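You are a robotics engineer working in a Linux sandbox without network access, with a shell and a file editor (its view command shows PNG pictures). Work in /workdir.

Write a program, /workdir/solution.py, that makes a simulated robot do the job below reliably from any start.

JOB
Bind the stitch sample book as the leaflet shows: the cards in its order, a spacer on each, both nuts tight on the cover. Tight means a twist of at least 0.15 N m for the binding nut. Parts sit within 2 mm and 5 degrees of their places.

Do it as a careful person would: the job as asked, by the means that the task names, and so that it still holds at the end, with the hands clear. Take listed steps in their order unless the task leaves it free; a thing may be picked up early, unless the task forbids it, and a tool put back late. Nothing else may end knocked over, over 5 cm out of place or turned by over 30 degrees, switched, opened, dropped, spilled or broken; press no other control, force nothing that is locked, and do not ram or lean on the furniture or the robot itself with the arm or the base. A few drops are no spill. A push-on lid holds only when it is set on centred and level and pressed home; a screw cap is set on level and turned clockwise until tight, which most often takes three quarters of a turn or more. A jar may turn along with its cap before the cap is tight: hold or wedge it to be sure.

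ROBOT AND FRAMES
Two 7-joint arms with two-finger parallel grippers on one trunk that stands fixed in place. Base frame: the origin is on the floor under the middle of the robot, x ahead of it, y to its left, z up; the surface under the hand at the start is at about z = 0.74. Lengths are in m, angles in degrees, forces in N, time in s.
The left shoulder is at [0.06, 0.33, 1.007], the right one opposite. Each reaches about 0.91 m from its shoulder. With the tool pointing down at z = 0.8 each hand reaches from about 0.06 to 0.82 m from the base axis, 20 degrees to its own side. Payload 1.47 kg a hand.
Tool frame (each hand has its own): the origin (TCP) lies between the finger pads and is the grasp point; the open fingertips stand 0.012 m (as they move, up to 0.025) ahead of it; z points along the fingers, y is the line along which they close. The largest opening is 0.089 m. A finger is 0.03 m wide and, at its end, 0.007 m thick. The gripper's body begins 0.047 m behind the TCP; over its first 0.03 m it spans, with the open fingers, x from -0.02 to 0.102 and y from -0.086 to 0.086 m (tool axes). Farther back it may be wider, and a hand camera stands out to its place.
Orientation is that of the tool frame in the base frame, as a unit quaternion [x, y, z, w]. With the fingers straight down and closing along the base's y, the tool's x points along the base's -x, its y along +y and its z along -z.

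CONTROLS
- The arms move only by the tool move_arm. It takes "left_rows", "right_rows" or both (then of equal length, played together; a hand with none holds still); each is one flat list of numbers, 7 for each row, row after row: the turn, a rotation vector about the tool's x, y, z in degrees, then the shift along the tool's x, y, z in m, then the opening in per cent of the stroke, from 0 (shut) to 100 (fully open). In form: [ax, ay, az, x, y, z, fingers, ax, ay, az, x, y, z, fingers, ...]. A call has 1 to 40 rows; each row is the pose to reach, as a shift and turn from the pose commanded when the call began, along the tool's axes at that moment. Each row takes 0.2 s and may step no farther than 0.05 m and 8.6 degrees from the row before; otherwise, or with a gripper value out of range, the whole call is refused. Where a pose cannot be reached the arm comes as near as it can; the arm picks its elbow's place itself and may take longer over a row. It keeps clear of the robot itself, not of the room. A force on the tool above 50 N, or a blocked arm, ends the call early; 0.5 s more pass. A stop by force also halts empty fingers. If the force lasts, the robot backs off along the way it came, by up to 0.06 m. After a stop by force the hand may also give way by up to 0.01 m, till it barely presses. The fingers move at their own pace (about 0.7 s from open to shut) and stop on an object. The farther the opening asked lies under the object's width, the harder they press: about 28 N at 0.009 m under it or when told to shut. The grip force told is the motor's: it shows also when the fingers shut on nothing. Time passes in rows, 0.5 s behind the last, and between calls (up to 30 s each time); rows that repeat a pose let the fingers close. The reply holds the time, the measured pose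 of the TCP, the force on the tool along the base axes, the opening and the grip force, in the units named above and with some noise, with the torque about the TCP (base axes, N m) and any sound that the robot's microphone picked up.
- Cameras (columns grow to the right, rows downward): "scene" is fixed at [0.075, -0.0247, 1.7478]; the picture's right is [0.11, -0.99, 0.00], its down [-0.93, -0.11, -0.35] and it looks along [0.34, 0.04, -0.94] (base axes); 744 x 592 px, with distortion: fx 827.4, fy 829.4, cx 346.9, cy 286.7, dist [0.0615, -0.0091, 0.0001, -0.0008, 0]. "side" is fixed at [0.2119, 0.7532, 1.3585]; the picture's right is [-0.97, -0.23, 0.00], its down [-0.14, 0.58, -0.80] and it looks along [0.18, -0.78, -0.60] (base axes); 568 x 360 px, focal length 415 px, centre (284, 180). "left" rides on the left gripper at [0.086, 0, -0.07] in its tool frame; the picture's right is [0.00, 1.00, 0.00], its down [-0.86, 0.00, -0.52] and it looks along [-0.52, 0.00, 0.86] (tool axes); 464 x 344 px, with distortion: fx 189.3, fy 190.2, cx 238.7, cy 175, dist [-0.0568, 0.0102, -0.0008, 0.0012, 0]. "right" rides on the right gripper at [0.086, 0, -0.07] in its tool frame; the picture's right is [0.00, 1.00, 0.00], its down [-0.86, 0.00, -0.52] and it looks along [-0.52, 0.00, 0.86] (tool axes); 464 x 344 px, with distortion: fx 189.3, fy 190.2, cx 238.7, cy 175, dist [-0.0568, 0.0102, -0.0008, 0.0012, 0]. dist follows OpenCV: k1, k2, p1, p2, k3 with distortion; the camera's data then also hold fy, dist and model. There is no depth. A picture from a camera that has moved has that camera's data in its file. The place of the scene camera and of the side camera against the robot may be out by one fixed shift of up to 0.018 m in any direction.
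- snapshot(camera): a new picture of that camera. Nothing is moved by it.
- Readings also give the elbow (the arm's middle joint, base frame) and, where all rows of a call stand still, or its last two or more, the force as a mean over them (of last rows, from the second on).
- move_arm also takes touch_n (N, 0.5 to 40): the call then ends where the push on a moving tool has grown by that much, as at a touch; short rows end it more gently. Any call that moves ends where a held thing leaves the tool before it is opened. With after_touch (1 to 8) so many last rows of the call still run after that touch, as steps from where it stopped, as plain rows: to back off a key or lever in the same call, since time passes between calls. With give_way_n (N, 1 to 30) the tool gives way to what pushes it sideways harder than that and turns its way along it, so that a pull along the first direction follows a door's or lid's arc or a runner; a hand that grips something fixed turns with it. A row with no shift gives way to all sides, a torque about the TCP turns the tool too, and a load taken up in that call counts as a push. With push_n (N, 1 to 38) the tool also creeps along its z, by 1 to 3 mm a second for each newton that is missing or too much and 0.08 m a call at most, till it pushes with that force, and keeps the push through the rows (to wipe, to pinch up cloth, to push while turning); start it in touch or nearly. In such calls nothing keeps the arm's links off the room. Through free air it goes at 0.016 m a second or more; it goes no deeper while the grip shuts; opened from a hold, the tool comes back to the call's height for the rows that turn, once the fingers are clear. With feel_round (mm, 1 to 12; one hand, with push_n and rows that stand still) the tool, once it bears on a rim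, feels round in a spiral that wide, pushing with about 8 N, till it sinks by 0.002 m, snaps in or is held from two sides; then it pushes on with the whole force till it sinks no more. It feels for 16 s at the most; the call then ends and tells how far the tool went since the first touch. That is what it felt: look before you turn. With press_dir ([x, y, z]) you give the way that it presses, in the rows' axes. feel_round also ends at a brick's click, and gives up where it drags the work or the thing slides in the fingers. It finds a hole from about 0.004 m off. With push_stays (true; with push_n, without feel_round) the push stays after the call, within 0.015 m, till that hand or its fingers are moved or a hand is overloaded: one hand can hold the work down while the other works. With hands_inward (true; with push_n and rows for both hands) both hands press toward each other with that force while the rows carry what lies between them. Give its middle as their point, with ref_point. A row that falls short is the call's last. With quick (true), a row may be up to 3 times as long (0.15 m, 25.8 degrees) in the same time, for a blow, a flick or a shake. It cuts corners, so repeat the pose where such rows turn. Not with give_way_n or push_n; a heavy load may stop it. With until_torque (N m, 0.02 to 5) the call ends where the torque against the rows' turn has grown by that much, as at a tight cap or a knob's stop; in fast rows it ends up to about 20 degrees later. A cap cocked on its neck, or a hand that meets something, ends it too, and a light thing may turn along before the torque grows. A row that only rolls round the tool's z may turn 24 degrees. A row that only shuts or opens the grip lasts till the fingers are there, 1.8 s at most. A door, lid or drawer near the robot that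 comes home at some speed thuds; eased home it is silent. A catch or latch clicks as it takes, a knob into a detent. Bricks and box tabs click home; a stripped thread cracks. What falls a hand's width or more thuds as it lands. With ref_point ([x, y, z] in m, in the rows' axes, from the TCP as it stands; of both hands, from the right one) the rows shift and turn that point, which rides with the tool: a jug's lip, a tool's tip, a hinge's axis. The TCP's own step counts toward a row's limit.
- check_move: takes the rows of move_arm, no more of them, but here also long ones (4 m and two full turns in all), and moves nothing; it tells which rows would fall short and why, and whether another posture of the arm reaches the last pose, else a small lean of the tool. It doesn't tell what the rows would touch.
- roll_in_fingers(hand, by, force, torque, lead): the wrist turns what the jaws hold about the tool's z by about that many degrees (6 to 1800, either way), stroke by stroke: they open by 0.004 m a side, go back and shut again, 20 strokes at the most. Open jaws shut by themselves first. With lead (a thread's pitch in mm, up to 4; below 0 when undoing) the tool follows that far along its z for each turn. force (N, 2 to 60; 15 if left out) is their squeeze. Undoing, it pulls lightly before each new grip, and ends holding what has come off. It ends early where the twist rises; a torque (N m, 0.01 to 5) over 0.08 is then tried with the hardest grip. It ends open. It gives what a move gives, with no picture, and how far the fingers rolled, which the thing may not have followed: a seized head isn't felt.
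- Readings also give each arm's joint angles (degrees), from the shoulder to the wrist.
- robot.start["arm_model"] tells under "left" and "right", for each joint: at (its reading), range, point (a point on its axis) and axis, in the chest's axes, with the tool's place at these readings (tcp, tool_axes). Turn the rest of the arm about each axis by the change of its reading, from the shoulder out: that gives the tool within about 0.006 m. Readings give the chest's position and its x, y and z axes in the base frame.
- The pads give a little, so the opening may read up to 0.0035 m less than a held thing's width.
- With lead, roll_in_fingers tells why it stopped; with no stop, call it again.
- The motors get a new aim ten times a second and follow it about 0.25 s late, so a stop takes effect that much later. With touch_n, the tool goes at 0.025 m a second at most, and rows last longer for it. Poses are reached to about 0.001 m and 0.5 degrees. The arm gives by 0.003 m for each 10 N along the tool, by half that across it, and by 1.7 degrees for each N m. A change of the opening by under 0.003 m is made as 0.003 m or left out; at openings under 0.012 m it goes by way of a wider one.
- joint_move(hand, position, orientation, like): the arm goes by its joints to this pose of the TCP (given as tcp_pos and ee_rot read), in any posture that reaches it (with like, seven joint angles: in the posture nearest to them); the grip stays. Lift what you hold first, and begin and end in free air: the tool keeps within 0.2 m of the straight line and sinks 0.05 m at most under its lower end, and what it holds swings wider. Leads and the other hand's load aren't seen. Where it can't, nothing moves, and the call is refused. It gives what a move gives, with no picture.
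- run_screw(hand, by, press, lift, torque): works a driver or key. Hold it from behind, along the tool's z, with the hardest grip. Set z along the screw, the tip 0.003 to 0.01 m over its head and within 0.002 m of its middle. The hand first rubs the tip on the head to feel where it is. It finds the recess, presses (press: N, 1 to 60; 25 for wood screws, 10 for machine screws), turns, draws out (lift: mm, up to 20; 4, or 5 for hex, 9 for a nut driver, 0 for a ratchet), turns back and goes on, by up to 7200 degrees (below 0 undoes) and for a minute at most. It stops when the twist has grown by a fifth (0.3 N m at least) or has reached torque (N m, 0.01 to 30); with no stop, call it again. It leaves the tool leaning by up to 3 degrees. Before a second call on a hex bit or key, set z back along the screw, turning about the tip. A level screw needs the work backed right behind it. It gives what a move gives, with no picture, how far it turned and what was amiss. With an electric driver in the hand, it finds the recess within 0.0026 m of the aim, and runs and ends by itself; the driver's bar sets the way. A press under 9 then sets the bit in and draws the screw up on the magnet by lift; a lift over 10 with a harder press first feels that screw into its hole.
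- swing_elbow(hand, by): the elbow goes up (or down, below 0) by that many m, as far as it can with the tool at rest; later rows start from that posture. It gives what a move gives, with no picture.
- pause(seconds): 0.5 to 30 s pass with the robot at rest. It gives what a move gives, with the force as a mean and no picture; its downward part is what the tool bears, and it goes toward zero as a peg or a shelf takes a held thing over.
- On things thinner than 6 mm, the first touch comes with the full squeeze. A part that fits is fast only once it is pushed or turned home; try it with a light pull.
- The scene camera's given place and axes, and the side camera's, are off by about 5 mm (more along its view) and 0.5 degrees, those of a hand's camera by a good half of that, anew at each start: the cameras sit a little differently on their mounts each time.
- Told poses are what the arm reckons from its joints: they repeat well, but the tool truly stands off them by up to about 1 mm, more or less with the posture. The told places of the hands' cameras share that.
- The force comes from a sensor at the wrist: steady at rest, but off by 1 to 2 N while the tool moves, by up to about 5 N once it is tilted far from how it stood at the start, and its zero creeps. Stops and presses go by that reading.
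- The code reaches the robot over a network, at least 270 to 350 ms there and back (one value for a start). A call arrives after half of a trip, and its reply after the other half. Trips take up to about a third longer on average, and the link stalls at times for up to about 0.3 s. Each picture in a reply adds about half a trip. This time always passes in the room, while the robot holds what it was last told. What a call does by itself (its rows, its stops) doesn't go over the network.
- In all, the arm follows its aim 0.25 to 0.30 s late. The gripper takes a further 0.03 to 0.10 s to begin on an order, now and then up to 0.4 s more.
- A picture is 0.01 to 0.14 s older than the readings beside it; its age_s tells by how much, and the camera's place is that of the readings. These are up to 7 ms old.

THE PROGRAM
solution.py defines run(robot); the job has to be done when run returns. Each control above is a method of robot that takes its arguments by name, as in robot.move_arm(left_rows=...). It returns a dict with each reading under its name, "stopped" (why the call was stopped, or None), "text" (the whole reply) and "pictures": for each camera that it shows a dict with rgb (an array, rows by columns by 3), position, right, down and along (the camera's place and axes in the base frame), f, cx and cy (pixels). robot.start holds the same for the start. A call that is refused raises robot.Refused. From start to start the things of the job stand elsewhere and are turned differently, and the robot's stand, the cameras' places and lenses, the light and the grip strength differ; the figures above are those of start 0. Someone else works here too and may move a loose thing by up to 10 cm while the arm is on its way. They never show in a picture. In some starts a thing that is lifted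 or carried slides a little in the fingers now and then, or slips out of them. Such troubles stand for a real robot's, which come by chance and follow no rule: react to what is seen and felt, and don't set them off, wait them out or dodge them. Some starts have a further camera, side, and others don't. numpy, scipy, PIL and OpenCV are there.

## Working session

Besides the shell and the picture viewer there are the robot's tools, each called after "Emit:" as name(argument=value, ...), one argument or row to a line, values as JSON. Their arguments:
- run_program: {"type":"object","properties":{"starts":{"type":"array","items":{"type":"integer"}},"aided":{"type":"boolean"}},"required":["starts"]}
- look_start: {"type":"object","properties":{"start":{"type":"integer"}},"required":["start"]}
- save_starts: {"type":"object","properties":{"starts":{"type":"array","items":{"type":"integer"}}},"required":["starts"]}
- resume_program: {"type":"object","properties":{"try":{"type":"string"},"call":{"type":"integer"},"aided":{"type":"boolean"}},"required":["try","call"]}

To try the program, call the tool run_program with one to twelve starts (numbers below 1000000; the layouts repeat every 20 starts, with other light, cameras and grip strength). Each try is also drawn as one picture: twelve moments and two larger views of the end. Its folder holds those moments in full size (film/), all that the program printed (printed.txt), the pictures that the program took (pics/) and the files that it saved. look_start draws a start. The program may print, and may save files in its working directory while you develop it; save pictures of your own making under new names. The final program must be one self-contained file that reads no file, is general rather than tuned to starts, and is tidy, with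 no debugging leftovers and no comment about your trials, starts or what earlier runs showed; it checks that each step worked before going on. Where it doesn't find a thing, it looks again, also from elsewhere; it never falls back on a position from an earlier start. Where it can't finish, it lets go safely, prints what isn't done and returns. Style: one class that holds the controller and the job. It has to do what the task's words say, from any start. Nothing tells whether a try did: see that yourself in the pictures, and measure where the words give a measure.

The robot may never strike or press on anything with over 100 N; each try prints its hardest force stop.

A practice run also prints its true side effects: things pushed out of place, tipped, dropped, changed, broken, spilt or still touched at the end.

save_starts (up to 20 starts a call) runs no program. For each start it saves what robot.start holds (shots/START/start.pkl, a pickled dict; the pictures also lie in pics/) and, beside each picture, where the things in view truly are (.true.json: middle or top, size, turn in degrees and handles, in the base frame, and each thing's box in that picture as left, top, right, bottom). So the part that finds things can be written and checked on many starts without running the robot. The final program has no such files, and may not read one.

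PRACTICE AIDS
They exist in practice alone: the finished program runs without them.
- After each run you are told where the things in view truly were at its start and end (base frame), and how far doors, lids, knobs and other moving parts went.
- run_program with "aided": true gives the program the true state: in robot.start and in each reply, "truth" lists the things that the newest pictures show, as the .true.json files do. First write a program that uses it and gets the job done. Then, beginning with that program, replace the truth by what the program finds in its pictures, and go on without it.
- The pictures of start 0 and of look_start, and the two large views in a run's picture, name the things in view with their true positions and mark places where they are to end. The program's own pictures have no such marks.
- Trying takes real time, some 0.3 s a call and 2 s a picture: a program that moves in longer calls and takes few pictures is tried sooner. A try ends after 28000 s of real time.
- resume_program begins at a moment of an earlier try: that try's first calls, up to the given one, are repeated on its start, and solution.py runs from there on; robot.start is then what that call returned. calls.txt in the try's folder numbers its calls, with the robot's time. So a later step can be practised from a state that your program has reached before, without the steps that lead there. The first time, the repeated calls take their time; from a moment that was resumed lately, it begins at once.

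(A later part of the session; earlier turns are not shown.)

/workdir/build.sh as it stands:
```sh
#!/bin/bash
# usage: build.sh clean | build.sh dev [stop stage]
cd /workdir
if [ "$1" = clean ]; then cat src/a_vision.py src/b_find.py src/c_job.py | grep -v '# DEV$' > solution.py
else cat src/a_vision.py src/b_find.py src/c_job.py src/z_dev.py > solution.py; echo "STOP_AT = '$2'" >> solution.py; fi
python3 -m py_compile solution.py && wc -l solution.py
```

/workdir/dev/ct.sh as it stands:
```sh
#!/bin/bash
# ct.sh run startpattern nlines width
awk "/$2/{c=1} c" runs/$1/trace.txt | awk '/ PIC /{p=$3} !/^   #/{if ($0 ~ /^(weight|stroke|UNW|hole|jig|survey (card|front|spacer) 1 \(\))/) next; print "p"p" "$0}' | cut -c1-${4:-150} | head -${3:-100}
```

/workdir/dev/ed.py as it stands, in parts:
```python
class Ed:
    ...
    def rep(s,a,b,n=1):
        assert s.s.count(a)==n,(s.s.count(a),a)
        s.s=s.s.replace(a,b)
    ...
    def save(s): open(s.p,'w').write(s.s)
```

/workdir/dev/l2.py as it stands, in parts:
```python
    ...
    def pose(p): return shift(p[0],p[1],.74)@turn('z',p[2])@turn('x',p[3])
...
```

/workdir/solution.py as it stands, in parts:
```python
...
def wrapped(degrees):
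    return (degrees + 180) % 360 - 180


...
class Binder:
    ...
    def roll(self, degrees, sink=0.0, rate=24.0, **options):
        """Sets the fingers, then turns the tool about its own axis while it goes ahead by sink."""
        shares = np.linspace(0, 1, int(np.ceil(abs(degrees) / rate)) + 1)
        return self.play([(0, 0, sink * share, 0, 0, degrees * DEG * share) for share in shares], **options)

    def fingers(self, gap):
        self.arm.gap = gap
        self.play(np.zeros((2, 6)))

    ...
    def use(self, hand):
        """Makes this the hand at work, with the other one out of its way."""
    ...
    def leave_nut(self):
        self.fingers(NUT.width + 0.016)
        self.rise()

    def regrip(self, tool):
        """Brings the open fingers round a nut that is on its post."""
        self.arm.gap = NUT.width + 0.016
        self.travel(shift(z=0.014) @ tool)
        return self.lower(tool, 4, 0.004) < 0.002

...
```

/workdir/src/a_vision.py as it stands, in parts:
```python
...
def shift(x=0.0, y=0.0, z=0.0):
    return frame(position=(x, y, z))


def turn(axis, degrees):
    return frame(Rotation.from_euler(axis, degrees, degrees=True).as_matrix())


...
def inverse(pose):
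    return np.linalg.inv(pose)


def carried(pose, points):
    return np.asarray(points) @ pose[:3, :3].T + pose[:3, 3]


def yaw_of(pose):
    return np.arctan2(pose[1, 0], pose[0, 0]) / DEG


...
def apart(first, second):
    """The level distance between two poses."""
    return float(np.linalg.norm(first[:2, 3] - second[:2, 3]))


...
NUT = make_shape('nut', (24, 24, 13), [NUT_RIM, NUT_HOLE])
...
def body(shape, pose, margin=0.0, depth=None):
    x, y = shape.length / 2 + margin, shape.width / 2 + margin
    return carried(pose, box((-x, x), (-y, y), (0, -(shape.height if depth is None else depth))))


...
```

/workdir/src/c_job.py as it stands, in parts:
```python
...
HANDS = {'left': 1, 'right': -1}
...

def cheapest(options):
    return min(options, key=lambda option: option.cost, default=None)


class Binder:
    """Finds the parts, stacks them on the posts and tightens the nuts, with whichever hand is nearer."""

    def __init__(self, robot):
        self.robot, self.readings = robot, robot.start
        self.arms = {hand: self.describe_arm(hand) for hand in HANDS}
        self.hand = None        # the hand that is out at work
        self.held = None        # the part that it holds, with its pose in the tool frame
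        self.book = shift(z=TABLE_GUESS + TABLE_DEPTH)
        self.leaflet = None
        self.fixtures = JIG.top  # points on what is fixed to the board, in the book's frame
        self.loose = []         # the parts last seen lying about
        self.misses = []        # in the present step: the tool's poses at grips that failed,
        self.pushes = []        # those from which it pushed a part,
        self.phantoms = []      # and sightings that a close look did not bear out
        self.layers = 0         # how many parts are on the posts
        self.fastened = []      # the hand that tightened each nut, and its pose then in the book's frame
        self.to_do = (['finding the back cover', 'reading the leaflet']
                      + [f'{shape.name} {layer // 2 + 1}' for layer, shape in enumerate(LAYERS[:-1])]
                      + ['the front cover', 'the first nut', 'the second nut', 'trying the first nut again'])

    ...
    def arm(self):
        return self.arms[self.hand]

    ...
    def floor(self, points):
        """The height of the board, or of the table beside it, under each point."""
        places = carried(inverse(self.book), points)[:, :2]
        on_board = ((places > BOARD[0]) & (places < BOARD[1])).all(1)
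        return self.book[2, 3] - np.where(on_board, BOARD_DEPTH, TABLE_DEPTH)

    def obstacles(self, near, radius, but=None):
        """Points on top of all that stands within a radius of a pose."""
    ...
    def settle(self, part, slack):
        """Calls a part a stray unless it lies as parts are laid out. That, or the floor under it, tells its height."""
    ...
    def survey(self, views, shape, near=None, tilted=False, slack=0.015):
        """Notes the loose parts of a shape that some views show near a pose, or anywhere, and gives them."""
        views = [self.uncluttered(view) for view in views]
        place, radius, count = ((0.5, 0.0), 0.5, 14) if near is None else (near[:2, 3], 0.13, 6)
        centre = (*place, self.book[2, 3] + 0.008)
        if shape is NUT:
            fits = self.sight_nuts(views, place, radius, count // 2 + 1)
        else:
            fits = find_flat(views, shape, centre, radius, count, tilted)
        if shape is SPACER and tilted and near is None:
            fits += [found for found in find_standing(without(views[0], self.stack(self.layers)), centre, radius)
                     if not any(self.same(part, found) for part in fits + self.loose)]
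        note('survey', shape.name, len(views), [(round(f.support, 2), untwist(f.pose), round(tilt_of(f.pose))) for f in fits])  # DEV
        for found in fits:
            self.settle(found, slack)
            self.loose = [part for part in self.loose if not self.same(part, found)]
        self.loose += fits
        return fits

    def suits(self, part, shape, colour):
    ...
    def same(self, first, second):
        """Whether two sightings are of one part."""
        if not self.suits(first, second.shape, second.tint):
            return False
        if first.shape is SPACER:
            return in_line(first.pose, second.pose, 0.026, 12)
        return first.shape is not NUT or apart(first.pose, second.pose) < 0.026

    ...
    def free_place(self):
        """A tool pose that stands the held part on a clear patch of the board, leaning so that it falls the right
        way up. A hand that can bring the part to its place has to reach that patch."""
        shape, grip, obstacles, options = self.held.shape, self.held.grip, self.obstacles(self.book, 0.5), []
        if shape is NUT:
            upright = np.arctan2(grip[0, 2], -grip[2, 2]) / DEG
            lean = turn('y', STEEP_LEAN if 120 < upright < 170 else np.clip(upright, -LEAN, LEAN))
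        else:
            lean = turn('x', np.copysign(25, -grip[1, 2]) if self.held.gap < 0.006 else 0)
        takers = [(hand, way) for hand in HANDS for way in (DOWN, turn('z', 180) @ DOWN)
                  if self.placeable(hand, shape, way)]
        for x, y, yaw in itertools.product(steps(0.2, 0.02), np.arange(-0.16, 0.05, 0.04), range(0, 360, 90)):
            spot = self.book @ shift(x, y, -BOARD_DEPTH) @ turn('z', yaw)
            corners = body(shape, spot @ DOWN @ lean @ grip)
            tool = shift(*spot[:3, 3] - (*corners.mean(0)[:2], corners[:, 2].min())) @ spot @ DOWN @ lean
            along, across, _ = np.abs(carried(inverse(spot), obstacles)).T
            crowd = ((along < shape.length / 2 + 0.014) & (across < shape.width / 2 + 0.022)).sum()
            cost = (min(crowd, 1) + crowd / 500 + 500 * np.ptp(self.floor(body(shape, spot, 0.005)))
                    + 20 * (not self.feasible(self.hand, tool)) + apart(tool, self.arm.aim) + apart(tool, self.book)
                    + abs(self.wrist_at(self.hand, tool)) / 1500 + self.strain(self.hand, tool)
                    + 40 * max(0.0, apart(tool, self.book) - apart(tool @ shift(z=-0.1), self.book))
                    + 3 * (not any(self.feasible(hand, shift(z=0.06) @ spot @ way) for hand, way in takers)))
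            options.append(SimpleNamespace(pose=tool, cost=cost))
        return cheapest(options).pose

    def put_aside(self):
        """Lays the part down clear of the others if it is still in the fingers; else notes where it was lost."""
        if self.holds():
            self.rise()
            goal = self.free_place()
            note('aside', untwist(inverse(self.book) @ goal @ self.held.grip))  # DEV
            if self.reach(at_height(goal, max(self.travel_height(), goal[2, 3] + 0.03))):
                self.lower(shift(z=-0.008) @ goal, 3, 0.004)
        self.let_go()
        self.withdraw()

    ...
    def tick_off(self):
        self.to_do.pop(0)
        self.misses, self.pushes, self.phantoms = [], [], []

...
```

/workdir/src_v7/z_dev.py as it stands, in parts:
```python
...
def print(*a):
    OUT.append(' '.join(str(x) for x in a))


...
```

View /workdir/v/a.png

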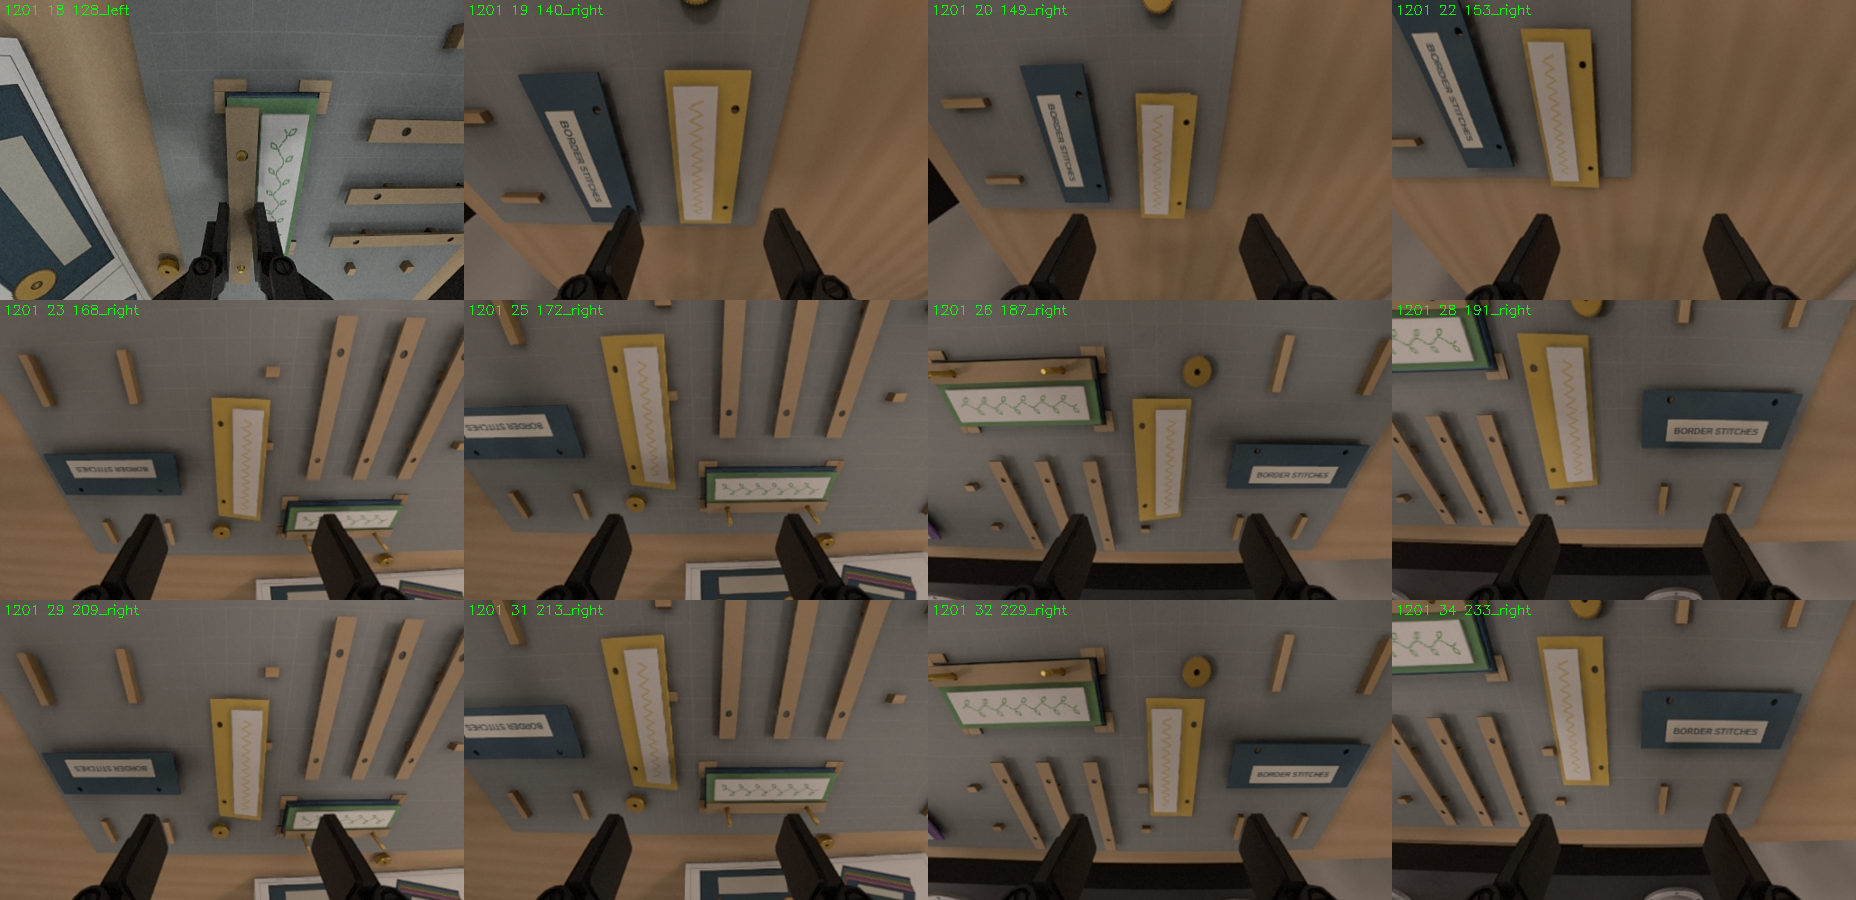

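```bash
cd /workdir && for r in 1201 1205 1206 1209; do echo == $r; awk '/STAGE ready/{exit} /^survey/' runs/030_start$r/trace.txt | cut -c1-420; done; dev/ct.sh 030_start1201 "STAGE ready" 400 400 | grep -E "^p(19|22) " ; ls runs/030_start1201
```

```text
== 1201
survey card 1 ((1 [357.7 -327.5 758.3 | -0.05 -0.22 -90.21] 0) (0.99 [459.3 244.6 760.7 | 0.24 0.14 -90.14] 0) (0.98 [359.1 245.0 760.1 | 0.17 0.21 -90.16] 0))
survey front cover 1 ((0.82 [458.6 -328.6 757.8 | -0.10 0.01 -90.06] 0))
survey spacer 1 ((1 [390.6 -41.4 758.8 | -0.00 -0.12 -0.11] 0) (1 [390.9 13.9 758.4 | -0.00 -0.09 -0.09] 0) (1 [390.4 -96.7 758.2 | -0.00 -0.10 -0.14] 0) (1 [390.3 -151.9 758.3 | -0.00 -0.07 -0.19] 0) (1 [391.2 69.1 758.0 | 0.00 -0.06 -0.14] 0))
survey card 1 ((0.99 [355.1 247.8 752.6 | 0.15 0.14 -89.83] 0) (0.99 [555.5 -320.5 755.7 | -0.05 0.20 -89.93] 0) (0.99 [454.8 247.5 753.8 | -0.14 -0.00 -89.83] 0) (0.83 [554.6 247.1 755.0 | -0.08 -0.49 -90.11] 0))
survey front cover 1 ()
survey spacer 1 ((1 [387.5 16.8 752.7 | -0.01 0.03 0.07] 0) (1 [387.4 72.0 753.1 | 0.00 0.02 0.01] 0) (1 [387.6 -37.9 753.7 | -0.03 0.04 -0.00] 0) (1 [387.7 -92.9 753.8 | -0.08 0.04 -0.01] 0) (1 [387.9 -147.4 754.5 | -0.05 0.05 -0.02] 0))
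survey card 1 ((1 [546.1 -326.3 761.2 | 0.04 -0.24 -90.14] 0) (0.97 [345.6 -326.0 761.6 | -0.18 -0.21 -90.02] 0))
survey front cover 1 ((0.97 [445.3 -326.0 762.2 | 0.04 -0.09 -90.04] 0))
survey spacer 1 ((1 [377.6 -39.2 759.3 | 0.09 -0.03 -0.13] 0) (1 [377.6 -150.5 760.5 | -0.00 -0.03 -0.11] 0) (1 [377.5 15.5 760.3 | 0.11 -0.03 -0.20] 0) (1 [377.7 -95.0 760.0 | 0.06 -0.03 -0.11] 0) (0.75 [519.5 -325.1 755.2 | 0.02 -0.10 90.01] 0) (0.73 [379.1 4.7 754.1 | -0.07 0.11 0.16] 0))
survey nut 1 ((0.89 [552.4 -207.6 759.8 | 0.00 0.04 0.00] 0))
survey nut 1 ((0.87 [625.9 74.7 759.5 | -0.02 0.08 0.00] 0))
survey nut 1 ((1 [541.2 -205.3 759.0 | 0.02 0.02 0.00] 0) (0.79 [621.0 65.9 760.2 | -0.05 0.02 0.00] 0))
== 1205
survey card 1 ((1 [308.9 -373.5 762.1 | -0.16 -0.39 -90.49] 0) (1 [313.3 199.7 764.1 | 0.45 0.26 -90.41] 0) (0.99 [510.3 -375.3 762.6 | -0.09 -0.60 -90.59] 1) (0.99 [413.7 198.9 764.9 | 0.52 0.18 -90.34] 0) (0.78 [500.1 -375.3 762.1 | -0.41 -0.42 -90.76] 1))
survey front cover 1 ((0.89 [411.1 -376.0 758.9 | -0.17 -0.12 -90.56] 0))
survey spacer 1 ((1 [344.7 -31.7 759.8 | -0.00 -0.19 -0.46] 0) (1 [344.0 -87.2 760.1 | -0.00 -0.21 -0.43] 0) (1 [343.6 -142.7 759.5 | -0.01 -0.17 -0.47] 0) (0.96 [345.0 23.8 759.7 | 0.00 -0.20 -0.47] 0) (0.95 [343.0 -198.2 759.3 | -0.02 -0.17 -0.38] 0))
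survey card 1 ((1 [399.4 191.1 753.0 | -0.29 -0.12 -90.08] 0) (0.97 [499.7 191.1 752.0 | -0.28 0.09 -90.18] 0) (0.94 [497.9 -377.0 755.0 | -0.34 0.05 -90.08] 0))
survey front cover 1 ()
survey spacer 1 ((1 [330.3 -201.8 757.0 | -0.03 0.01 0.05] 0) (0.95 [330.6 16.1 755.1 | -0.01 0.03 -0.09] 0) (0.89 [330.5 -38.5 755.9 | 0.00 0.01 -0.07] 0) (0.89 [330.4 -147.5 756.5 | 0.02 0.01 -0.07] 0) (0.86 [330.1 -93.1 755.8 | 0.01 0.02 -0.10] 0))
survey card 1 ((0.88 [499.4 -379.2 755.7 | -0.19 0.16 -90.08] 0))
survey front cover 1 ((0.93 [398.8 -379.2 757.8 | -0.04 -0.12 -90.13] 0))
survey spacer 1 ((1 [330.8 -204.1 757.3 | 0.04 0.01 -0.16] 0) (1 [330.9 -149.1 757.4 | 0.03 0.00 -0.34] 0))
survey nut 1 ((0.94 [448.5 -263.1 760.4 | -0.01 -0.01 0.00] 0) (0.9 [588.0 113.8 759.8 | -0.01 0.05 0.00] 0))
survey nut 1 ((0.82 [434.3 -263.9 759.2 | 0.09 0.04 0.00] 0) (0.78 [569.0 100.6 758.7 | 38.27 22.49 63.38] 42))
survey nut 1 ((0.85 [434.7 -267.5 759.4 | -0.04 0.00 0.00] 0))
== 1206
survey card 1 ((1 [551.5 -415.9 762.4 | -0.04 -0.32 -90.09] 0) (1 [351.2 156.8 763.1 | 0.54 0.42 -90.00] 1) (0.98 [350.7 -415.9 762.1 | -0.17 -0.28 -90.08] 0) (0.92 [451.6 156.5 763.6 | 0.51 0.39 -89.95] 1))
survey front cover 1 ((0.86 [451.3 -416.4 761.5 | 0.19 -0.17 -90.06] 0))
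survey spacer 1 ((1 [383.4 -185.0 760.8 | -0.00 -0.11 -0.03] 0) (1 [383.3 -74.3 760.9 | 0.01 -0.13 -0.02] 0) (1 [383.6 -18.8 760.1 | -0.00 -0.12 -0.00] 0) (0.96 [383.4 -129.7 761.2 | 0.00 -0.13 0.01] 0) (0.87 [383.2 -240.4 760.5 | -0.01 -0.11 -0.00] 0) (0.76 [173.8 -262.4 758.5 | -0.06 0.04 90.04] 0))
survey card 1 ((1 [448.6 143.0 760.0 | 0.18 0.05 -90.24] 0) (1 [348.6 143.4 759.3 | 0.32 0.18 -90.08] 0) (0.94 [548.1 142.4 760.6 | 0.18 -0.32 -90.30] 0))
survey front cover 1 ()
survey spacer 1 ((1 [380.0 -142.7 757.2 | -0.09 0.01 -0.18] 0) (1 [380.1 -87.3 758.0 | -0.02 -0.01 -0.19] 0) (1 [380.1 -32.4 757.4 | -0.01 -0.01 -0.18] 0) (1 [379.8 -252.2 757.2 | 0.14 -0.02 179.74] 0) (1 [379.9 -197.2 757.6 | -0.04 -0.03 -0.15] 0))
survey card 1 ((0.99 [549.0 -422.9 758.3 | -0.25 0.33 -89.82] 0) (0.99 [348.8 -423.0 758.0 | 0.08 0.13 -89.86] 0))
survey front cover 1 ((0.96 [448.4 -423.3 759.6 | 0.07 0.04 -90.05] 0))
survey spacer 1 ((0.99 [380.0 -192.5 758.3 | 0.13 0.00 -0.16] 0) (0.95 [380.8 -246.8 757.0 | 0.09 0.01 -0.20] 0))
survey nut 1 ((0.8 [622.3 -157.7 758.6 | 33.60 32.21 85.22] 42) (0.7 [596.6 -255.8 759.6 | -0.02 -0.02 0.00] 0))
survey nut 1 ((0.68 [590.1 -266.3 759.4 | 0.09 0.07 0.00] 0) (0.59 [613.9 -166.5 759.4 | 36.61 25.44 64.58] 42))
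survey nut 1 ((0.83 [593.2 -259.9 757.5 | 14.14 56.12 147.26] 42))
== 1209
survey card 1 ((0.99 [406.5 235.2 760.7 | 0.19 0.10 -89.91] 0) (0.93 [507.1 235.2 761.5 | 0.32 0.14 -89.89] 0))
survey front cover 1 ()
survey spacer 1 ((1 [439.2 3.9 759.4 | 0.00 -0.22 0.02] 0) (1 [439.3 -51.5 759.3 | 0.00 -0.22 0.01] 0) (1 [439.5 -107.0 759.3 | 0.00 -0.21 -0.02] 0) (1 [439.6 -162.5 758.8 | 0.01 -0.23 -0.06] 0) (0.97 [439.5 59.4 758.8 | -0.00 -0.18 0.00] 0))
survey card 1 ((0.98 [500.3 244.7 749.9 | -0.15 -0.02 -90.09] 0) (0.97 [400.3 244.9 749.5 | 0.01 0.13 -90.22] 0) (0.89 [599.4 244.1 750.7 | -0.31 -0.15 -90.32] 0) (0.87 [593.9 -316.6 755.0 | 0.49 0.78 -89.67] 1))
survey front cover 1 ()
survey spacer 1 ((1 [431.4 15.4 751.4 | 0.04 0.13 -0.22] 0) (1 [431.2 -39.1 751.5 | 0.04 0.13 -0.26] 0) (0.87 [431.5 70.0 750.9 | 0.02 0.13 -0.16] 0) (0.82 [430.9 -92.7 752.9 | 0.05 0.12 -0.29] 0))
survey card 1 ((0.99 [495.2 243.2 756.7 | -0.10 0.00 -89.90] 0) (0.96 [397.0 -326.0 757.5 | -0.31 -0.03 -89.76] 0) (0.96 [596.9 -325.7 757.8 | -0.15 0.09 -89.87] 0) (0.84 [595.1 243.4 756.3 | -0.11 -0.07 -90.12] 0))
survey front cover 1 ((0.89 [495.7 -325.2 759.6 | -0.17 -0.06 -90.04] 0))
survey spacer 1 ((1 [428.6 -150.4 756.3 | -0.00 0.02 -0.11] 0) (1 [428.9 -95.0 755.5 | -0.01 0.05 -0.00] 0) (1 [428.3 14.9 756.0 | 0.02 0.08 -0.04] 0) (1 [428.6 -40.0 755.9 | -0.00 0.04 -0.03] 0) (0.96 [427.9 69.5 756.4 | 0.04 0.08 -0.10] 0))
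survey nut 1 ((0.9 [571.3 -187.1 760.2 | -0.03 0.05 0.00] 0) (0.78 [678.4 161.5 758.7 | 32.23 33.78 85.92] 42))
survey nut 1 ((0.83 [557.4 -169.5 758.1 | 41.21 9.63 22.01] 42) (0.54 [658.7 169.3 759.2 | 32.60 33.32 85.73] 42))
survey nut 1 ((0.98 [556.8 -175.3 761.2 | -0.01 -0.02 0.00] 0))
p19 survey card 1 ((0.99 [548.4 -323.8 759.3 | -0.03 -0.18 -90.02] 0))
p19 plan (right True False 4.131 SB [2.2 -0.0 20.7 | 9.42 -0.00 179.75])
p19 push [ -0.02 -60.     0.  ] 1.122 [-95.0 14.0 -3.0 | -0.00 -0.00 180.00]
p22 survey front cover 1 ((0.98 [448.2 -324.3 759.0 | -0.04 -0.25 -90.02] 0))
p22 survey nut 1 ()
p22 survey card 3 ((0.97 [545.3 -350.1 759.2 | 0.49 -0.71 -92.20] 1))
p22 plan (right True False 2.384 AS [60.1 0.0 20.0 | 9.42 -0.00 179.75])
p22 aside [140.0 -79.8 7.8 | -4.76 -4.55 -90.17]
calls.txt
film
film.png
log.pkl
pics
printed.txt
solution.py
state_ready.pkl
state_stacked.pkl
trace.txt
```

```bash
cd /workdir && grep -n "def find_nuts" -B2 -A62 src/b_find.py; sed -n '/^class Shape/,/^LAYERS/p' src/a_vision.py | head -120
```

```text
183-
184-
185:def find_nuts(views, centre, radius, count, rises=(0,)):
186-    """The nuts within a radius of a place, best first; rises (mm) are heights to try against the place's."""
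187-    brass, fits = [brass_only(view) for view in views], []
188-    for view in brass:
189-        for spot in brass_spots(view, centre, radius, count):
190-            if any(apart(slid(view, found.pose @ KNOB, centre[2]), spot) < 0.01 for found in fits):
191-                continue
192-            middles = np.concatenate([variations(slid(view, spot, centre[2] + rise * MM), steps(3, 1.5), steps(3, 1.5))
193-                                      for rise in rises])
194-            middles = likeliest(brass, NUT, middles @ inverse(KNOB), 40) @ KNOB
195-            options = []
196-            for tilt, ways, sway, handicap in NUT_LIES[:None if len(views) > 1 else -1]:
197-                guesses = np.concatenate([middles @ turn('z', way * 360 / ways) @ turn('x', tilt) @ inverse(KNOB)
198-                                          for way in range(ways)])
199-                found = best(fit(views, NUT, guess, (2, 2, 2, 1, sway, 0), reaches=(2, 1.5, 1, 0.8))
200-                             for guess in likeliest(brass, NUT, guesses, 3, 1))
201-                found.support -= handicap
202-                options.append(found)
203-            if len(views) > 1:
204-                options.pop(-1 if flat_topped(views, options[0].pose) else 0)
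205-            found = best(options)
206-            found.options, found.share = options, brass_share(views, found.pose)  # DEV
207-            if found.support > (0.45 if len(views) == 1 else 0.25) and brass_share(views, found.pose) > 0.95:
208-                found.tint = None
209-                fits.append(found)
210-    return distinct(fits, lambda *poses: apart(*poses) < 0.015)
211-
212-
213-def posts_side(views, poses):
214-    """Above zero where the posts stand on the +y side of the back cover's pose in each view, else below."""
215-    evidence = 0.0
216-    for (view, book), side, x in itertools.product(zip(views, poses), (1, -1), (50, -50)):
217-        lines = (box((x + aside,), (side * 20 + aside,), np.arange(24, 40, 2)) * MM for aside in (0, 6, -6))
218-        post, left, right = (colour_at(view, carried(book, line)) for line in lines)
219-        if post is not None and left is not None and right is not None:
220-            evidence += side * max(0.0, tint(post)[1] - max(tint(left)[1], tint(right)[1]))
221-    return evidence
222-
223-
224-def find_post(view, guess):
225-    """The pose of a post's tip, seen from straight above against the dark cover, or None."""
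226-    offsets = steps(0.006, 0.00025)
227-    rgb, free = rectify(view, guess @ shift(z=-PILOT), offsets, offsets)
228-    brass = rgb[..., 0] - rgb[..., 2]
229-    low, high = np.percentile(brass, (30, 97))
230-    weight = np.clip((brass - low) / (high - low + 1e-6) * 2.5 - 0.5, 0, 1)
231-    if not free.all() or high - low < 15 or not 8 < weight.sum() * 0.25 ** 2 < 45:
232-        return None
233-    return guess @ shift(weight.sum(0) @ offsets / weight.sum(), weight.sum(1) @ offsets / weight.sum())
234-
235-
236-def find_hole(view, guess):
237-    """The pose of a nut's top by its dark hole, which lies in a guess's plane and near its x axis, or None."""
238-    xs, ys = steps(0.012, 0.00025), steps(0.007, 0.00025)
239-    light, (x, y) = rectify(view, guess, xs, ys)[0].sum(-1) + 12, np.meshgrid(xs, ys)
240-    dip = cv2.GaussianBlur(np.log(light), (0, 0), 12) - cv2.GaussianBlur(np.log(light), (0, 0), 5)
241-    deepest = np.argmax(dip * (np.abs(x) < 0.007) * (np.abs(y) < 0.003))
242-    distance = np.hypot(x - x.flat[deepest], y - y.flat[deepest])
243-    around = np.median(light[(distance > 0.004) & (distance < 0.006)])
244-    weight = np.clip(0.75 - light / around, 0, 1) * (distance < 0.0038)
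245-    note('hole', weight.sum() * 0.25 ** 2)  # DEV
246-    if not 1.2 < weight.sum() * 0.25 ** 2 < 14:
247-        return None
```

```bash
cd /workdir && cat exp/d2.py; cat dev/ed.py; grep -n "def body" -A12 src/a_vision.py; grep -n "top=\|\.top\b" src/a_vision.py src/b_find.py | head; grep -n "^CARD\|^SPACER\|^COVER\|^NUT \|^NUT=\|^BACK" -A2 src/a_vision.py | head -40
```

```text
class Dropper(Binder):
    def __init__(self, robot):
        super().__init__(robot)
        self.rng = np.random.default_rng(int(abs(np.sum(robot.start['pictures']['scene']['position'])) * 1e6) + SEED)
        self.done = set()

    def maybe(self, key, p):
        if key not in self.done:
            self.done.add(key)
            if self.rng.random() < p:
                DROP.append(min(0.97, self.rng.uniform(0.25, 1.1)))
                print('DROPPING', key, 't%.0f' % self.readings['clock'])

    def thread_on(self):
        self.fresh = True
        if self.held.shape is SPACER or self.rng.random() < 0.6:
            self.maybe(self.layers, P_FLAT)
        return super().thread_on()

    def look_from(self, pose):
        if self.held and self.held.shape is not NUT:
            self.maybe(self.layers, P_FLAT)
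        return super().look_from(pose)

    def set_nut(self):
        self.maybe(20 + len(self.fastened), P_NUT)
        return super().set_nut()

    def upend(self, which):
        for n in range(6):
            plan = cheapest(map(self.plan, [p for p in self.known(NUT) if apart(p.pose, which) < 0.15]))
            self.use(plan.hand)
            fits = self.inspect(plan)
            if not fits:
                return
            part = fits[0]
            which = part.pose
            print('EXP upend', n, 'zz %.2f' % part.pose[2, 2], 't%.0f' % self.readings['clock'])
            if part.pose[2, 2] < -0.9:
                return
            part.pose = part.pose @ KNOB @ turn('x', 180) @ inverse(KNOB)
            part.stray = True
            if tilt_of(part.pose) < 20:
                plan = self.plan(part)
            else:
                real = nut_grasps
                def picky(p):
                    for g in real(p):
                        grip = inverse(g.pose) @ p.pose
                        g.cost += 0.1 * abs(np.arctan2(grip[0, 2], -grip[2, 2]) / DEG - 60)
                        yield g
                globals()['nut_grasps'] = picky
                plan = self.plan(part)
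                globals()['nut_grasps'] = real
            self.use(plan.hand)
            if self.reach_round(plan):
                self.grip(plan)
                self.withdraw()
                if tilt_of(part.pose) >= 20:
                    self.held.grip = self.held.grip @ KNOB @ inverse(self.held.grip @ KNOB) @ self.held.grip @ KNOB @ inverse(KNOB)
                    globals()['LEAN'] = 60
                self.put_aside()
                globals()['LEAN'] = 24
                which = self.loose[-1].pose
            else:
                self.withdraw()

    def fasten(self):
        if self.rng.random() < P_UP:
            for _ in range(5):
                plan = self.locate(NUT, None, len(POSTS) - len(self.fastened))
                if plan:
                    self.upend(plan.part.pose)
                    break
            self.misses = []
        return super().fasten()

make = Dropper
class Ed:
    def __init__(s,p): s.p=p; s.s=open(p).read()
    def rep(s,a,b,n=1):
        assert s.s.count(a)==n,(s.s.count(a),a)
        s.s=s.s.replace(a,b)
    def block(s,start,end,new):
        i=s.s.index(start);j=s.s.index(end,i)
        s.s=s.s[:i]+new+s.s[j:]
    def save(s): open(s.p,'w').write(s.s)
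201:def body(shape, pose, margin=0.0, depth=None):
202-    x, y = shape.length / 2 + margin, shape.width / 2 + margin
203-    return carried(pose, box((-x, x), (-y, y), (0, -(shape.height if depth is None else depth))))
204-
205-
206-def fingertip(gap):
207-    """How far the fingertips stand ahead of the TCP at an opening."""
208-    return float(np.sqrt(0.0564 ** 2 - (gap / 2 - 0.0087) ** 2) - 0.0314)
209-
210-
211-# ---------------------------------------------------------------- pictures
212-
213-def make_view(picture):
src/a_vision.py:163:                           top=np.vstack([slab(*size[:2]), *raised]), rests=rests)
169:CARD = make_shape('card', (150, 56, 3), [outline(-75, 75, -28, 28), outline(-66, 66, -23, 7, 2.8), *HOLES], 20,
170-                  face=patch(steps(40, 8), (15, 19, 23)), white=patch((-62, -60, 60, 62), steps(9, 3) - 8, 2.8),
171-                  raised=[slab(132, 30, 0, -8, 2.8)], rests=BARS)
172:COVER = make_shape('front cover', (150, 56, 3), [outline(-75, 75, -28, 28), outline(-50, 50, -20, 2, 0.2), *HOLES], 20,
173-                   face=patch(steps(40, 8), (10, 16, 22)), white=patch(steps(45, 9), (-17, -1)), rests=BARS)
174:SPACER = make_shape('spacer', (150, 16, 3), [outline(-75, 75, -8, 8), ring(-50, 0, 3), ring(50, 0, 3)],
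175-                    face=patch((-66, -60, -36, -24, -12, 0, 12, 24, 36, 60, 66), (-3, 0, 3)), colour=TAN,
176-                    rests=[slab(8, 12, x, 0, -3) for x in (-35, 35)])
--
180:NUT = make_shape('nut', (24, 24, 13), [NUT_RIM, NUT_HOLE])
181-NUT_PROFILE = np.array([(11.7, -0.3), (11.9, -7.5), (6.3, -13)]) * MM     # radius and height of its outer corners
182-NUT_FACE = np.vstack([ring(0, 0, radius, 24)[:, :3] for radius in (4.5, 6, 7.5, 9)])
--
189:BACK = make_shape('back cover', (154, 60, 3),
190-                  [segment((-62, side * 30), (62, side * 30), (0, side)) for side in (1, -1)]
191-                  + [segment((side * 77, -15), (side * 77, 15), (side, 0), 0, 1.5) for side in (1, -1)]
```

```bash
cd /workdir && cp -r src src_v8 && python3 - <<'E'
import sys; sys.path.insert(0,'dev')
from ed import Ed
e=Ed('src/c_job.py')
e.rep('''def cheapest(options):
    return min(options, key=lambda option: option.cost, default=None)
''','''def cheapest(options):
    return min(options, key=lambda option: option.cost, default=None)


def ousts(first, second):
    """Whether two flat parts seem to lie on rests in one place, where the first is seen better."""
    if any(part.stray or part.shape is NUT for part in (first, second)) or first.support <= second.support:
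        return False
    x, y, _ = np.abs(carried(inverse(first.pose) @ second.pose, second.shape.top)).T
    return ((x < first.shape.length / 2 - 0.003) & (y < first.shape.width / 2 - 0.003)).any()
''')
e.rep('''            self.settle(found, slack)
            self.loose = [part for part in self.loose if not self.same(part, found)]
        self.loose += fits
''','''            self.settle(found, slack)
        fits = [part for part in fits if not any(ousts(found, part) for found in fits)]
        self.loose = [part for part in self.loose
                      if not any(self.same(part, found) or ousts(found, part) for found in fits)] + fits
''')
e.rep('''        self.pushes = []        # those from which it pushed a part,
''','''        self.pushes = []        # those from which it pushed a part,
        self.asides = []        # the poses in which it laid a part aside,
''')
e.rep('''        self.misses, self.pushes, self.phantoms = [], [], []''','''        self.misses, self.pushes, self.asides, self.phantoms = [], [], [], []''')
e.rep('''            crowd = ((along < shape.length / 2 + 0.014) & (across < shape.width / 2 + 0.022)).sum()
            cost = (min(crowd, 1) + crowd / 500 + 500 * np.ptp(self.floor(body(shape, spot, 0.005)))
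''','''            crowd = ((along < shape.length / 2 + 0.014) & (across < shape.width / 2 + 0.022)).sum()
            under = ((along < shape.length / 2 + 0.006) & (across < shape.width / 2 + 0.006)).any()
            used = sum(apart(spot, earlier) < 0.015 for earlier in self.asides)
            cost = (min(crowd, 1) + crowd / 500 + 1.5 * under + 0.3 * used
                    + 500 * np.ptp(self.floor(body(shape, spot, 0.005)))
''')
e.rep('''            goal = self.free_place()
''','''            goal = self.free_place()
            self.asides.append(goal @ self.held.grip)
''')
e.save()
E
cat > dev/t9.py <<'E'
import sys,pickle,glob,importlib.util,time,numpy as np
def load(src,name):
    code=''.join(open(f'{src}/{f}').read() for f in ('a_vision.py','b_find.py','c_job.py'))
    code='\n'.join(l for l in code.split('\n') if not l.endswith('# DEV'))
    m=type(sys)(name);exec(code,m.__dict__);return m
mods=[load('src_v8','old'),load('src','new')]
for run in sys.argv[1:]:
  for M in mods:
    st=pickle.load(open(f'runs/{run}/state_ready.pkl','rb'))
    b=M.Binder.__new__(M.Binder);b.__dict__.update(st);b.asides=[]
    shapes={s.name:s for s in (M.CARD,M.COVER,M.SPACER,M.NUT)}
    for p in b.loose:p.shape=shapes[p.shape.name]
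    if M is mods[1]:
        print(run,'ousted',[(p.shape.name,round(p.support,2),p.pose[:2,3].round(3)) for p in b.loose if any(M.ousts(q,p) for q in b.loose)])
    sp=sorted([p for p in b.loose if p.shape is M.SPACER and p.support>.8],key=lambda p:p.pose[1,3])
    out=[]
    for taken in (0,1,2,4):
        b2=M.Binder.__new__(M.Binder);b2.__dict__.update(b.__dict__);b2.asides=[]
        gone=[sp[0],sp[-1],sp[1],sp[-2]][:taken]
        b2.loose=[p for p in b.loose if not any(p is g for g in gone)]
        for p in gone:b2.fixtures=np.vstack([b2.fixtures,*[M.carried(M.inverse(b.book)@p.pose,r) for r in p.shape.rests]])
        for hand in ('right','left'):
            b2.hand=hand;b2.book=b2.arm.book
            b2.arm.aim=b2.book@M.shift(0.28*-M.HANDS[hand],0,0.09)@M.turn('z',0)@M.DOWN
            b2.held=M.SimpleNamespace(shape=M.CARD,grip=M.shift(z=0.017)@M.DOWN,gap=0.055)
            t=time.time();g=b2.free_place();sp_=g@b2.held.grip
            ob=b2.obstacles(b2.book,.5);a,c,_=np.abs(M.carried(M.inverse(sp_),ob)).T
            cl=np.maximum(a-.075,c-.028).min()
            rel=M.inverse(b2.book)@sp_
            out.append('%s%d(%d,%d,%d) cl%d'%(hand[0],taken,round(rel[0,3]*1e3),round(rel[1,3]*1e3),round(M.yaw_of(rel)),cl*1e3))
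    print(' ',M.__name__,' '.join(out),'%.1fs'%(time.time()-t))
E
python3 dev/t9.py 030_start1201 030_start1205 030_start1206 030_start1209 $(cd runs; ls -d 028_* | head -8)
```

```text
  old r0(160,0,-90) cl-27 l0(-160,0,90) cl12 r1(160,-80,-90) cl11 l1(-160,0,90) cl12 r2(160,-80,-90) cl11 l2(-160,0,90) cl14 r4(160,-80,-90) cl11 l4(-160,0,90) cl14 0.3s
030_start1201 ousted [('spacer', 0.75, array([ 0.52 , -0.325])), ('spacer', 0.73, array([0.379, 0.005]))]
  new r0(160,-80,-90) cl11 l0(-160,0,90) cl12 r1(160,-80,-90) cl11 l1(-160,0,90) cl12 r2(160,-80,-90) cl11 l2(-160,0,90) cl14 r4(160,-80,-90) cl11 l4(-160,0,90) cl14 0.2s
  old r0(160,0,-90) cl-22 l0(-140,0,90) cl-2 r1(160,0,-90) cl-22 l1(-140,0,90) cl-2 r2(160,0,-90) cl-22 l2(-140,0,90) cl13 r4(160,0,-90) cl-22 l4(-140,0,90) cl13 0.2s
030_start1205 ousted [('card', 0.78, array([ 0.5  , -0.375]))]
  new r0(-160,0,-90) cl7 l0(-160,0,90) cl7 r1(120,0,-90) cl6 l1(-160,0,90) cl7 r2(-140,0,-90) cl12 l2(-140,0,90) cl13 r4(-140,0,-90) cl12 l4(-140,0,90) cl13 0.3s
  old r0(160,-40,-90) cl16 l0(-140,0,90) cl-2 r1(140,-40,-90) cl-1 l1(-140,0,90) cl-2 r2(-140,0,-90) cl27 l2(-140,0,90) cl26 r4(-140,0,-90) cl27 l4(-140,0,90) cl26 0.2s
030_start1206 ousted []
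  new r0(160,-40,-90) cl16 l0(-160,0,90) cl17 r1(160,-40,-90) cl18 l1(-160,0,90) cl17 r2(-140,0,-90) cl27 l2(-140,0,90) cl26 r4(-140,0,-90) cl27 l4(-140,0,90) cl26 0.3s
  old r0(140,0,-90) cl-26 l0(-140,0,90) cl-5 r1(160,-120,-90) cl15 l1(-140,0,90) cl-5 r2(-140,0,-90) cl27 l2(-140,0,90) cl27 r4(-140,0,-90) cl27 l4(-140,0,90) cl27 0.2s
030_start1209 ousted []
  new r0(160,-120,-90) cl14 l0(-160,0,90) cl9 r1(160,-120,-90) cl15 l1(-160,0,90) cl9 r2(-140,0,-90) cl27 l2(-140,0,90) cl27 r4(-140,0,-90) cl27 l4(-140,0,90) cl27 0.3s
  old r0(160,0,-90) cl14 l0(-160,0,90) cl11 r1(140,0,-90) cl26 l1(140,0,90) cl27 r2(140,0,-90) cl26 l2(-160,0,90) cl24 r4(140,0,-90) cl26 l4(-160,0,90) cl24 0.2s
028_start100 ousted [('front cover', 0.74, array([ 0.345, -0.276]))]
  new r0(160,0,-90) cl14 l0(-160,0,90) cl11 r1(140,0,-90) cl26 l1(140,0,90) cl27 r2(140,0,-90) cl26 l2(-160,0,90) cl24 r4(140,0,-90) cl26 l4(-160,0,90) cl24 0.2s
  old r0(140,0,-90) cl-4 l0(-140,0,90) cl-6 r1(140,0,-90) cl26 l1(-140,0,90) cl-6 r2(140,0,-90) cl26 l2(-140,0,90) cl24 r4(140,0,-90) cl26 l4(-140,0,90) cl24 0.2s
028_start102 ousted []
  new r0(160,0,-90) cl15 l0(-160,0,90) cl10 r1(140,0,-90) cl26 l1(-160,0,90) cl10 r2(140,0,-90) cl26 l2(-140,0,90) cl24 r4(140,0,-90) cl26 l4(-140,0,90) cl24 0.3s
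  old r0(160,0,-90) cl13 l0(-160,0,90) cl12 r1(140,0,-90) cl26 l1(140,0,90) cl26 r2(140,0,-90) cl26 l2(-140,0,90) cl27 r4(140,0,-90) cl26 l4(-140,0,90) cl27 0.2s
028_start104 ousted []
  new r0(160,0,-90) cl13 l0(-160,0,90) cl12 r1(140,0,-90) cl26 l1(140,0,90) cl26 r2(140,0,-90) cl26 l2(-140,0,90) cl27 r4(140,0,-90) cl26 l4(-140,0,90) cl27 0.3s
  old r0(160,-40,-90) cl12 l0(-140,0,90) cl-21 r1(160,-40,-90) cl14 l1(-140,0,90) cl-21 r2(160,-40,-90) cl14 l2(-140,-40,90) cl-7 r4(160,-40,-90) cl14 l4(-140,-40,90) cl-7 0.3s
028_start107 ousted [('front cover', 0.75, array([ 0.393, -0.326]))]
  new r0(160,-40,-90) cl12 l0(-160,-80,90) cl10 r1(160,-40,-90) cl14 l1(160,-80,90) cl14 r2(160,-40,-90) cl14 l2(-160,-80,90) cl12 r4(160,-40,-90) cl14 l4(-160,-80,90) cl12 0.3s
  old r0(160,0,-90) cl12 l0(-160,-40,90) cl13 r1(140,0,-90) cl26 l1(-160,-40,90) cl13 r2(140,0,-90) cl26 l2(-160,-40,90) cl14 r4(140,0,-90) cl26 l4(-160,-40,90) cl14 0.2s
028_start108 ousted []
  new r0(160,0,-90) cl12 l0(-160,-40,90) cl13 r1(140,0,-90) cl26 l1(-160,-40,90) cl13 r2(140,0,-90) cl26 l2(-160,-40,90) cl14 r4(140,0,-90) cl26 l4(-160,-40,90) cl14 0.2s
  old r0(160,-40,-90) cl11 l0(-160,0,90) cl13 r1(160,-40,-90) cl13 l1(-160,0,90) cl13 r2(-140,0,-90) cl27 l2(-160,0,90) cl22 r4(-140,0,-90) cl27 l4(-160,0,90) cl22 0.2s
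028_start110 ousted []
  new r0(160,-40,-90) cl11 l0(-160,0,90) cl13 r1(160,-40,-90) cl13 l1(-160,0,90) cl13 r2(-140,0,-90) cl27 l2(-160,0,90) cl22 r4(-140,0,-90) cl27 l4(-160,0,90) cl22 0.2s
  old r0(180,-80,-90) cl8 l0(-160,0,90) cl13 r1(140,-40,-90) cl-9 l1(-160,0,90) cl13 r2(-140,0,-90) cl27 l2(-140,0,90) cl26 r4(-140,0,-90) cl27 l4(-140,0,90) cl26 0.2s
028_start112 ousted []
  new r0(180,-80,-90) cl8 l0(-160,0,90) cl13 r1(160,-40,-90) cl9 l1(-160,0,90) cl13 r2(-140,0,-90) cl27 l2(-140,0,90) cl26 r4(-140,0,-90) cl27 l4(-140,0,90) cl26 0.2s
  old r0(160,0,-90) cl-27 l0(-160,0,90) cl16 r1(160,-80,-90) cl12 l1(-160,0,90) cl16 r2(-140,0,-90) cl26 l2(-140,0,90) cl26 r4(-140,0,-90) cl26 l4(-140,0,90) cl26 0.2s
028_start113 ousted []
  new r0(-160,0,-90) cl18 l0(-160,0,90) cl16 r1(160,-80,-90) cl12 l1(-160,0,90) cl16 r2(-140,0,-90) cl26 l2(-140,0,90) cl26 r4(-140,0,-90) cl26 l4(-140,0,90) cl26 0.2s
```

```bash
cd /workdir && cat > exp/tight2.py <<'E'


class Check(Dropper):
    def angle(self, tool):
        t = self.robot.snapshot(camera=self.hand).get('truth') or []
        t = t.get('things', t) if isinstance(t, dict) else t
        a = [x['yaw'] for x in t if 'nut' in x['name'] and np.linalg.norm(np.array(x['centre'][:2]) - tool[:2, 3]) < 0.02]
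        return a[0] if a else np.nan

    def bind(self):
        super().bind()
        done = self.readings['clock']
        out = []
        for hand, tool in self.fastened[::-1]:
            self.use(hand)
            tool = self.book @ tool
            self.regrip(tool)
            a0 = self.angle(tool)
            self.arm.gap = NUT.width - 0.012
            self.roll(-75, rate=12)
            marks = []
            for mark in (0.15, 0.26):
                self.fingers(NUT.width + 0.012)
                self.arm.gap = NUT.width - 0.012
                self.roll(110, rate=3, until_torque=mark)
                marks.append(wrapped(self.angle(tool) - a0) if self.readings['stopped'] else np.nan)
            self.leave_nut()
            out.append('past 0.15 by %.0f, past 0.26 by %.0f' % tuple(marks))
        print('EXP t%.0f nut2: %s; nut1: %s' % (done, *out))


make = Check
E
./build.sh dev '' && (echo 'SEED=7; P_FLAT=0.10; P_NUT=0.15; P_UP=0.0'; cat exp/d2.py exp/tight2.py) >> solution.py && python3 -m py_compile solution.py
```

```text
2000 solution.py
```

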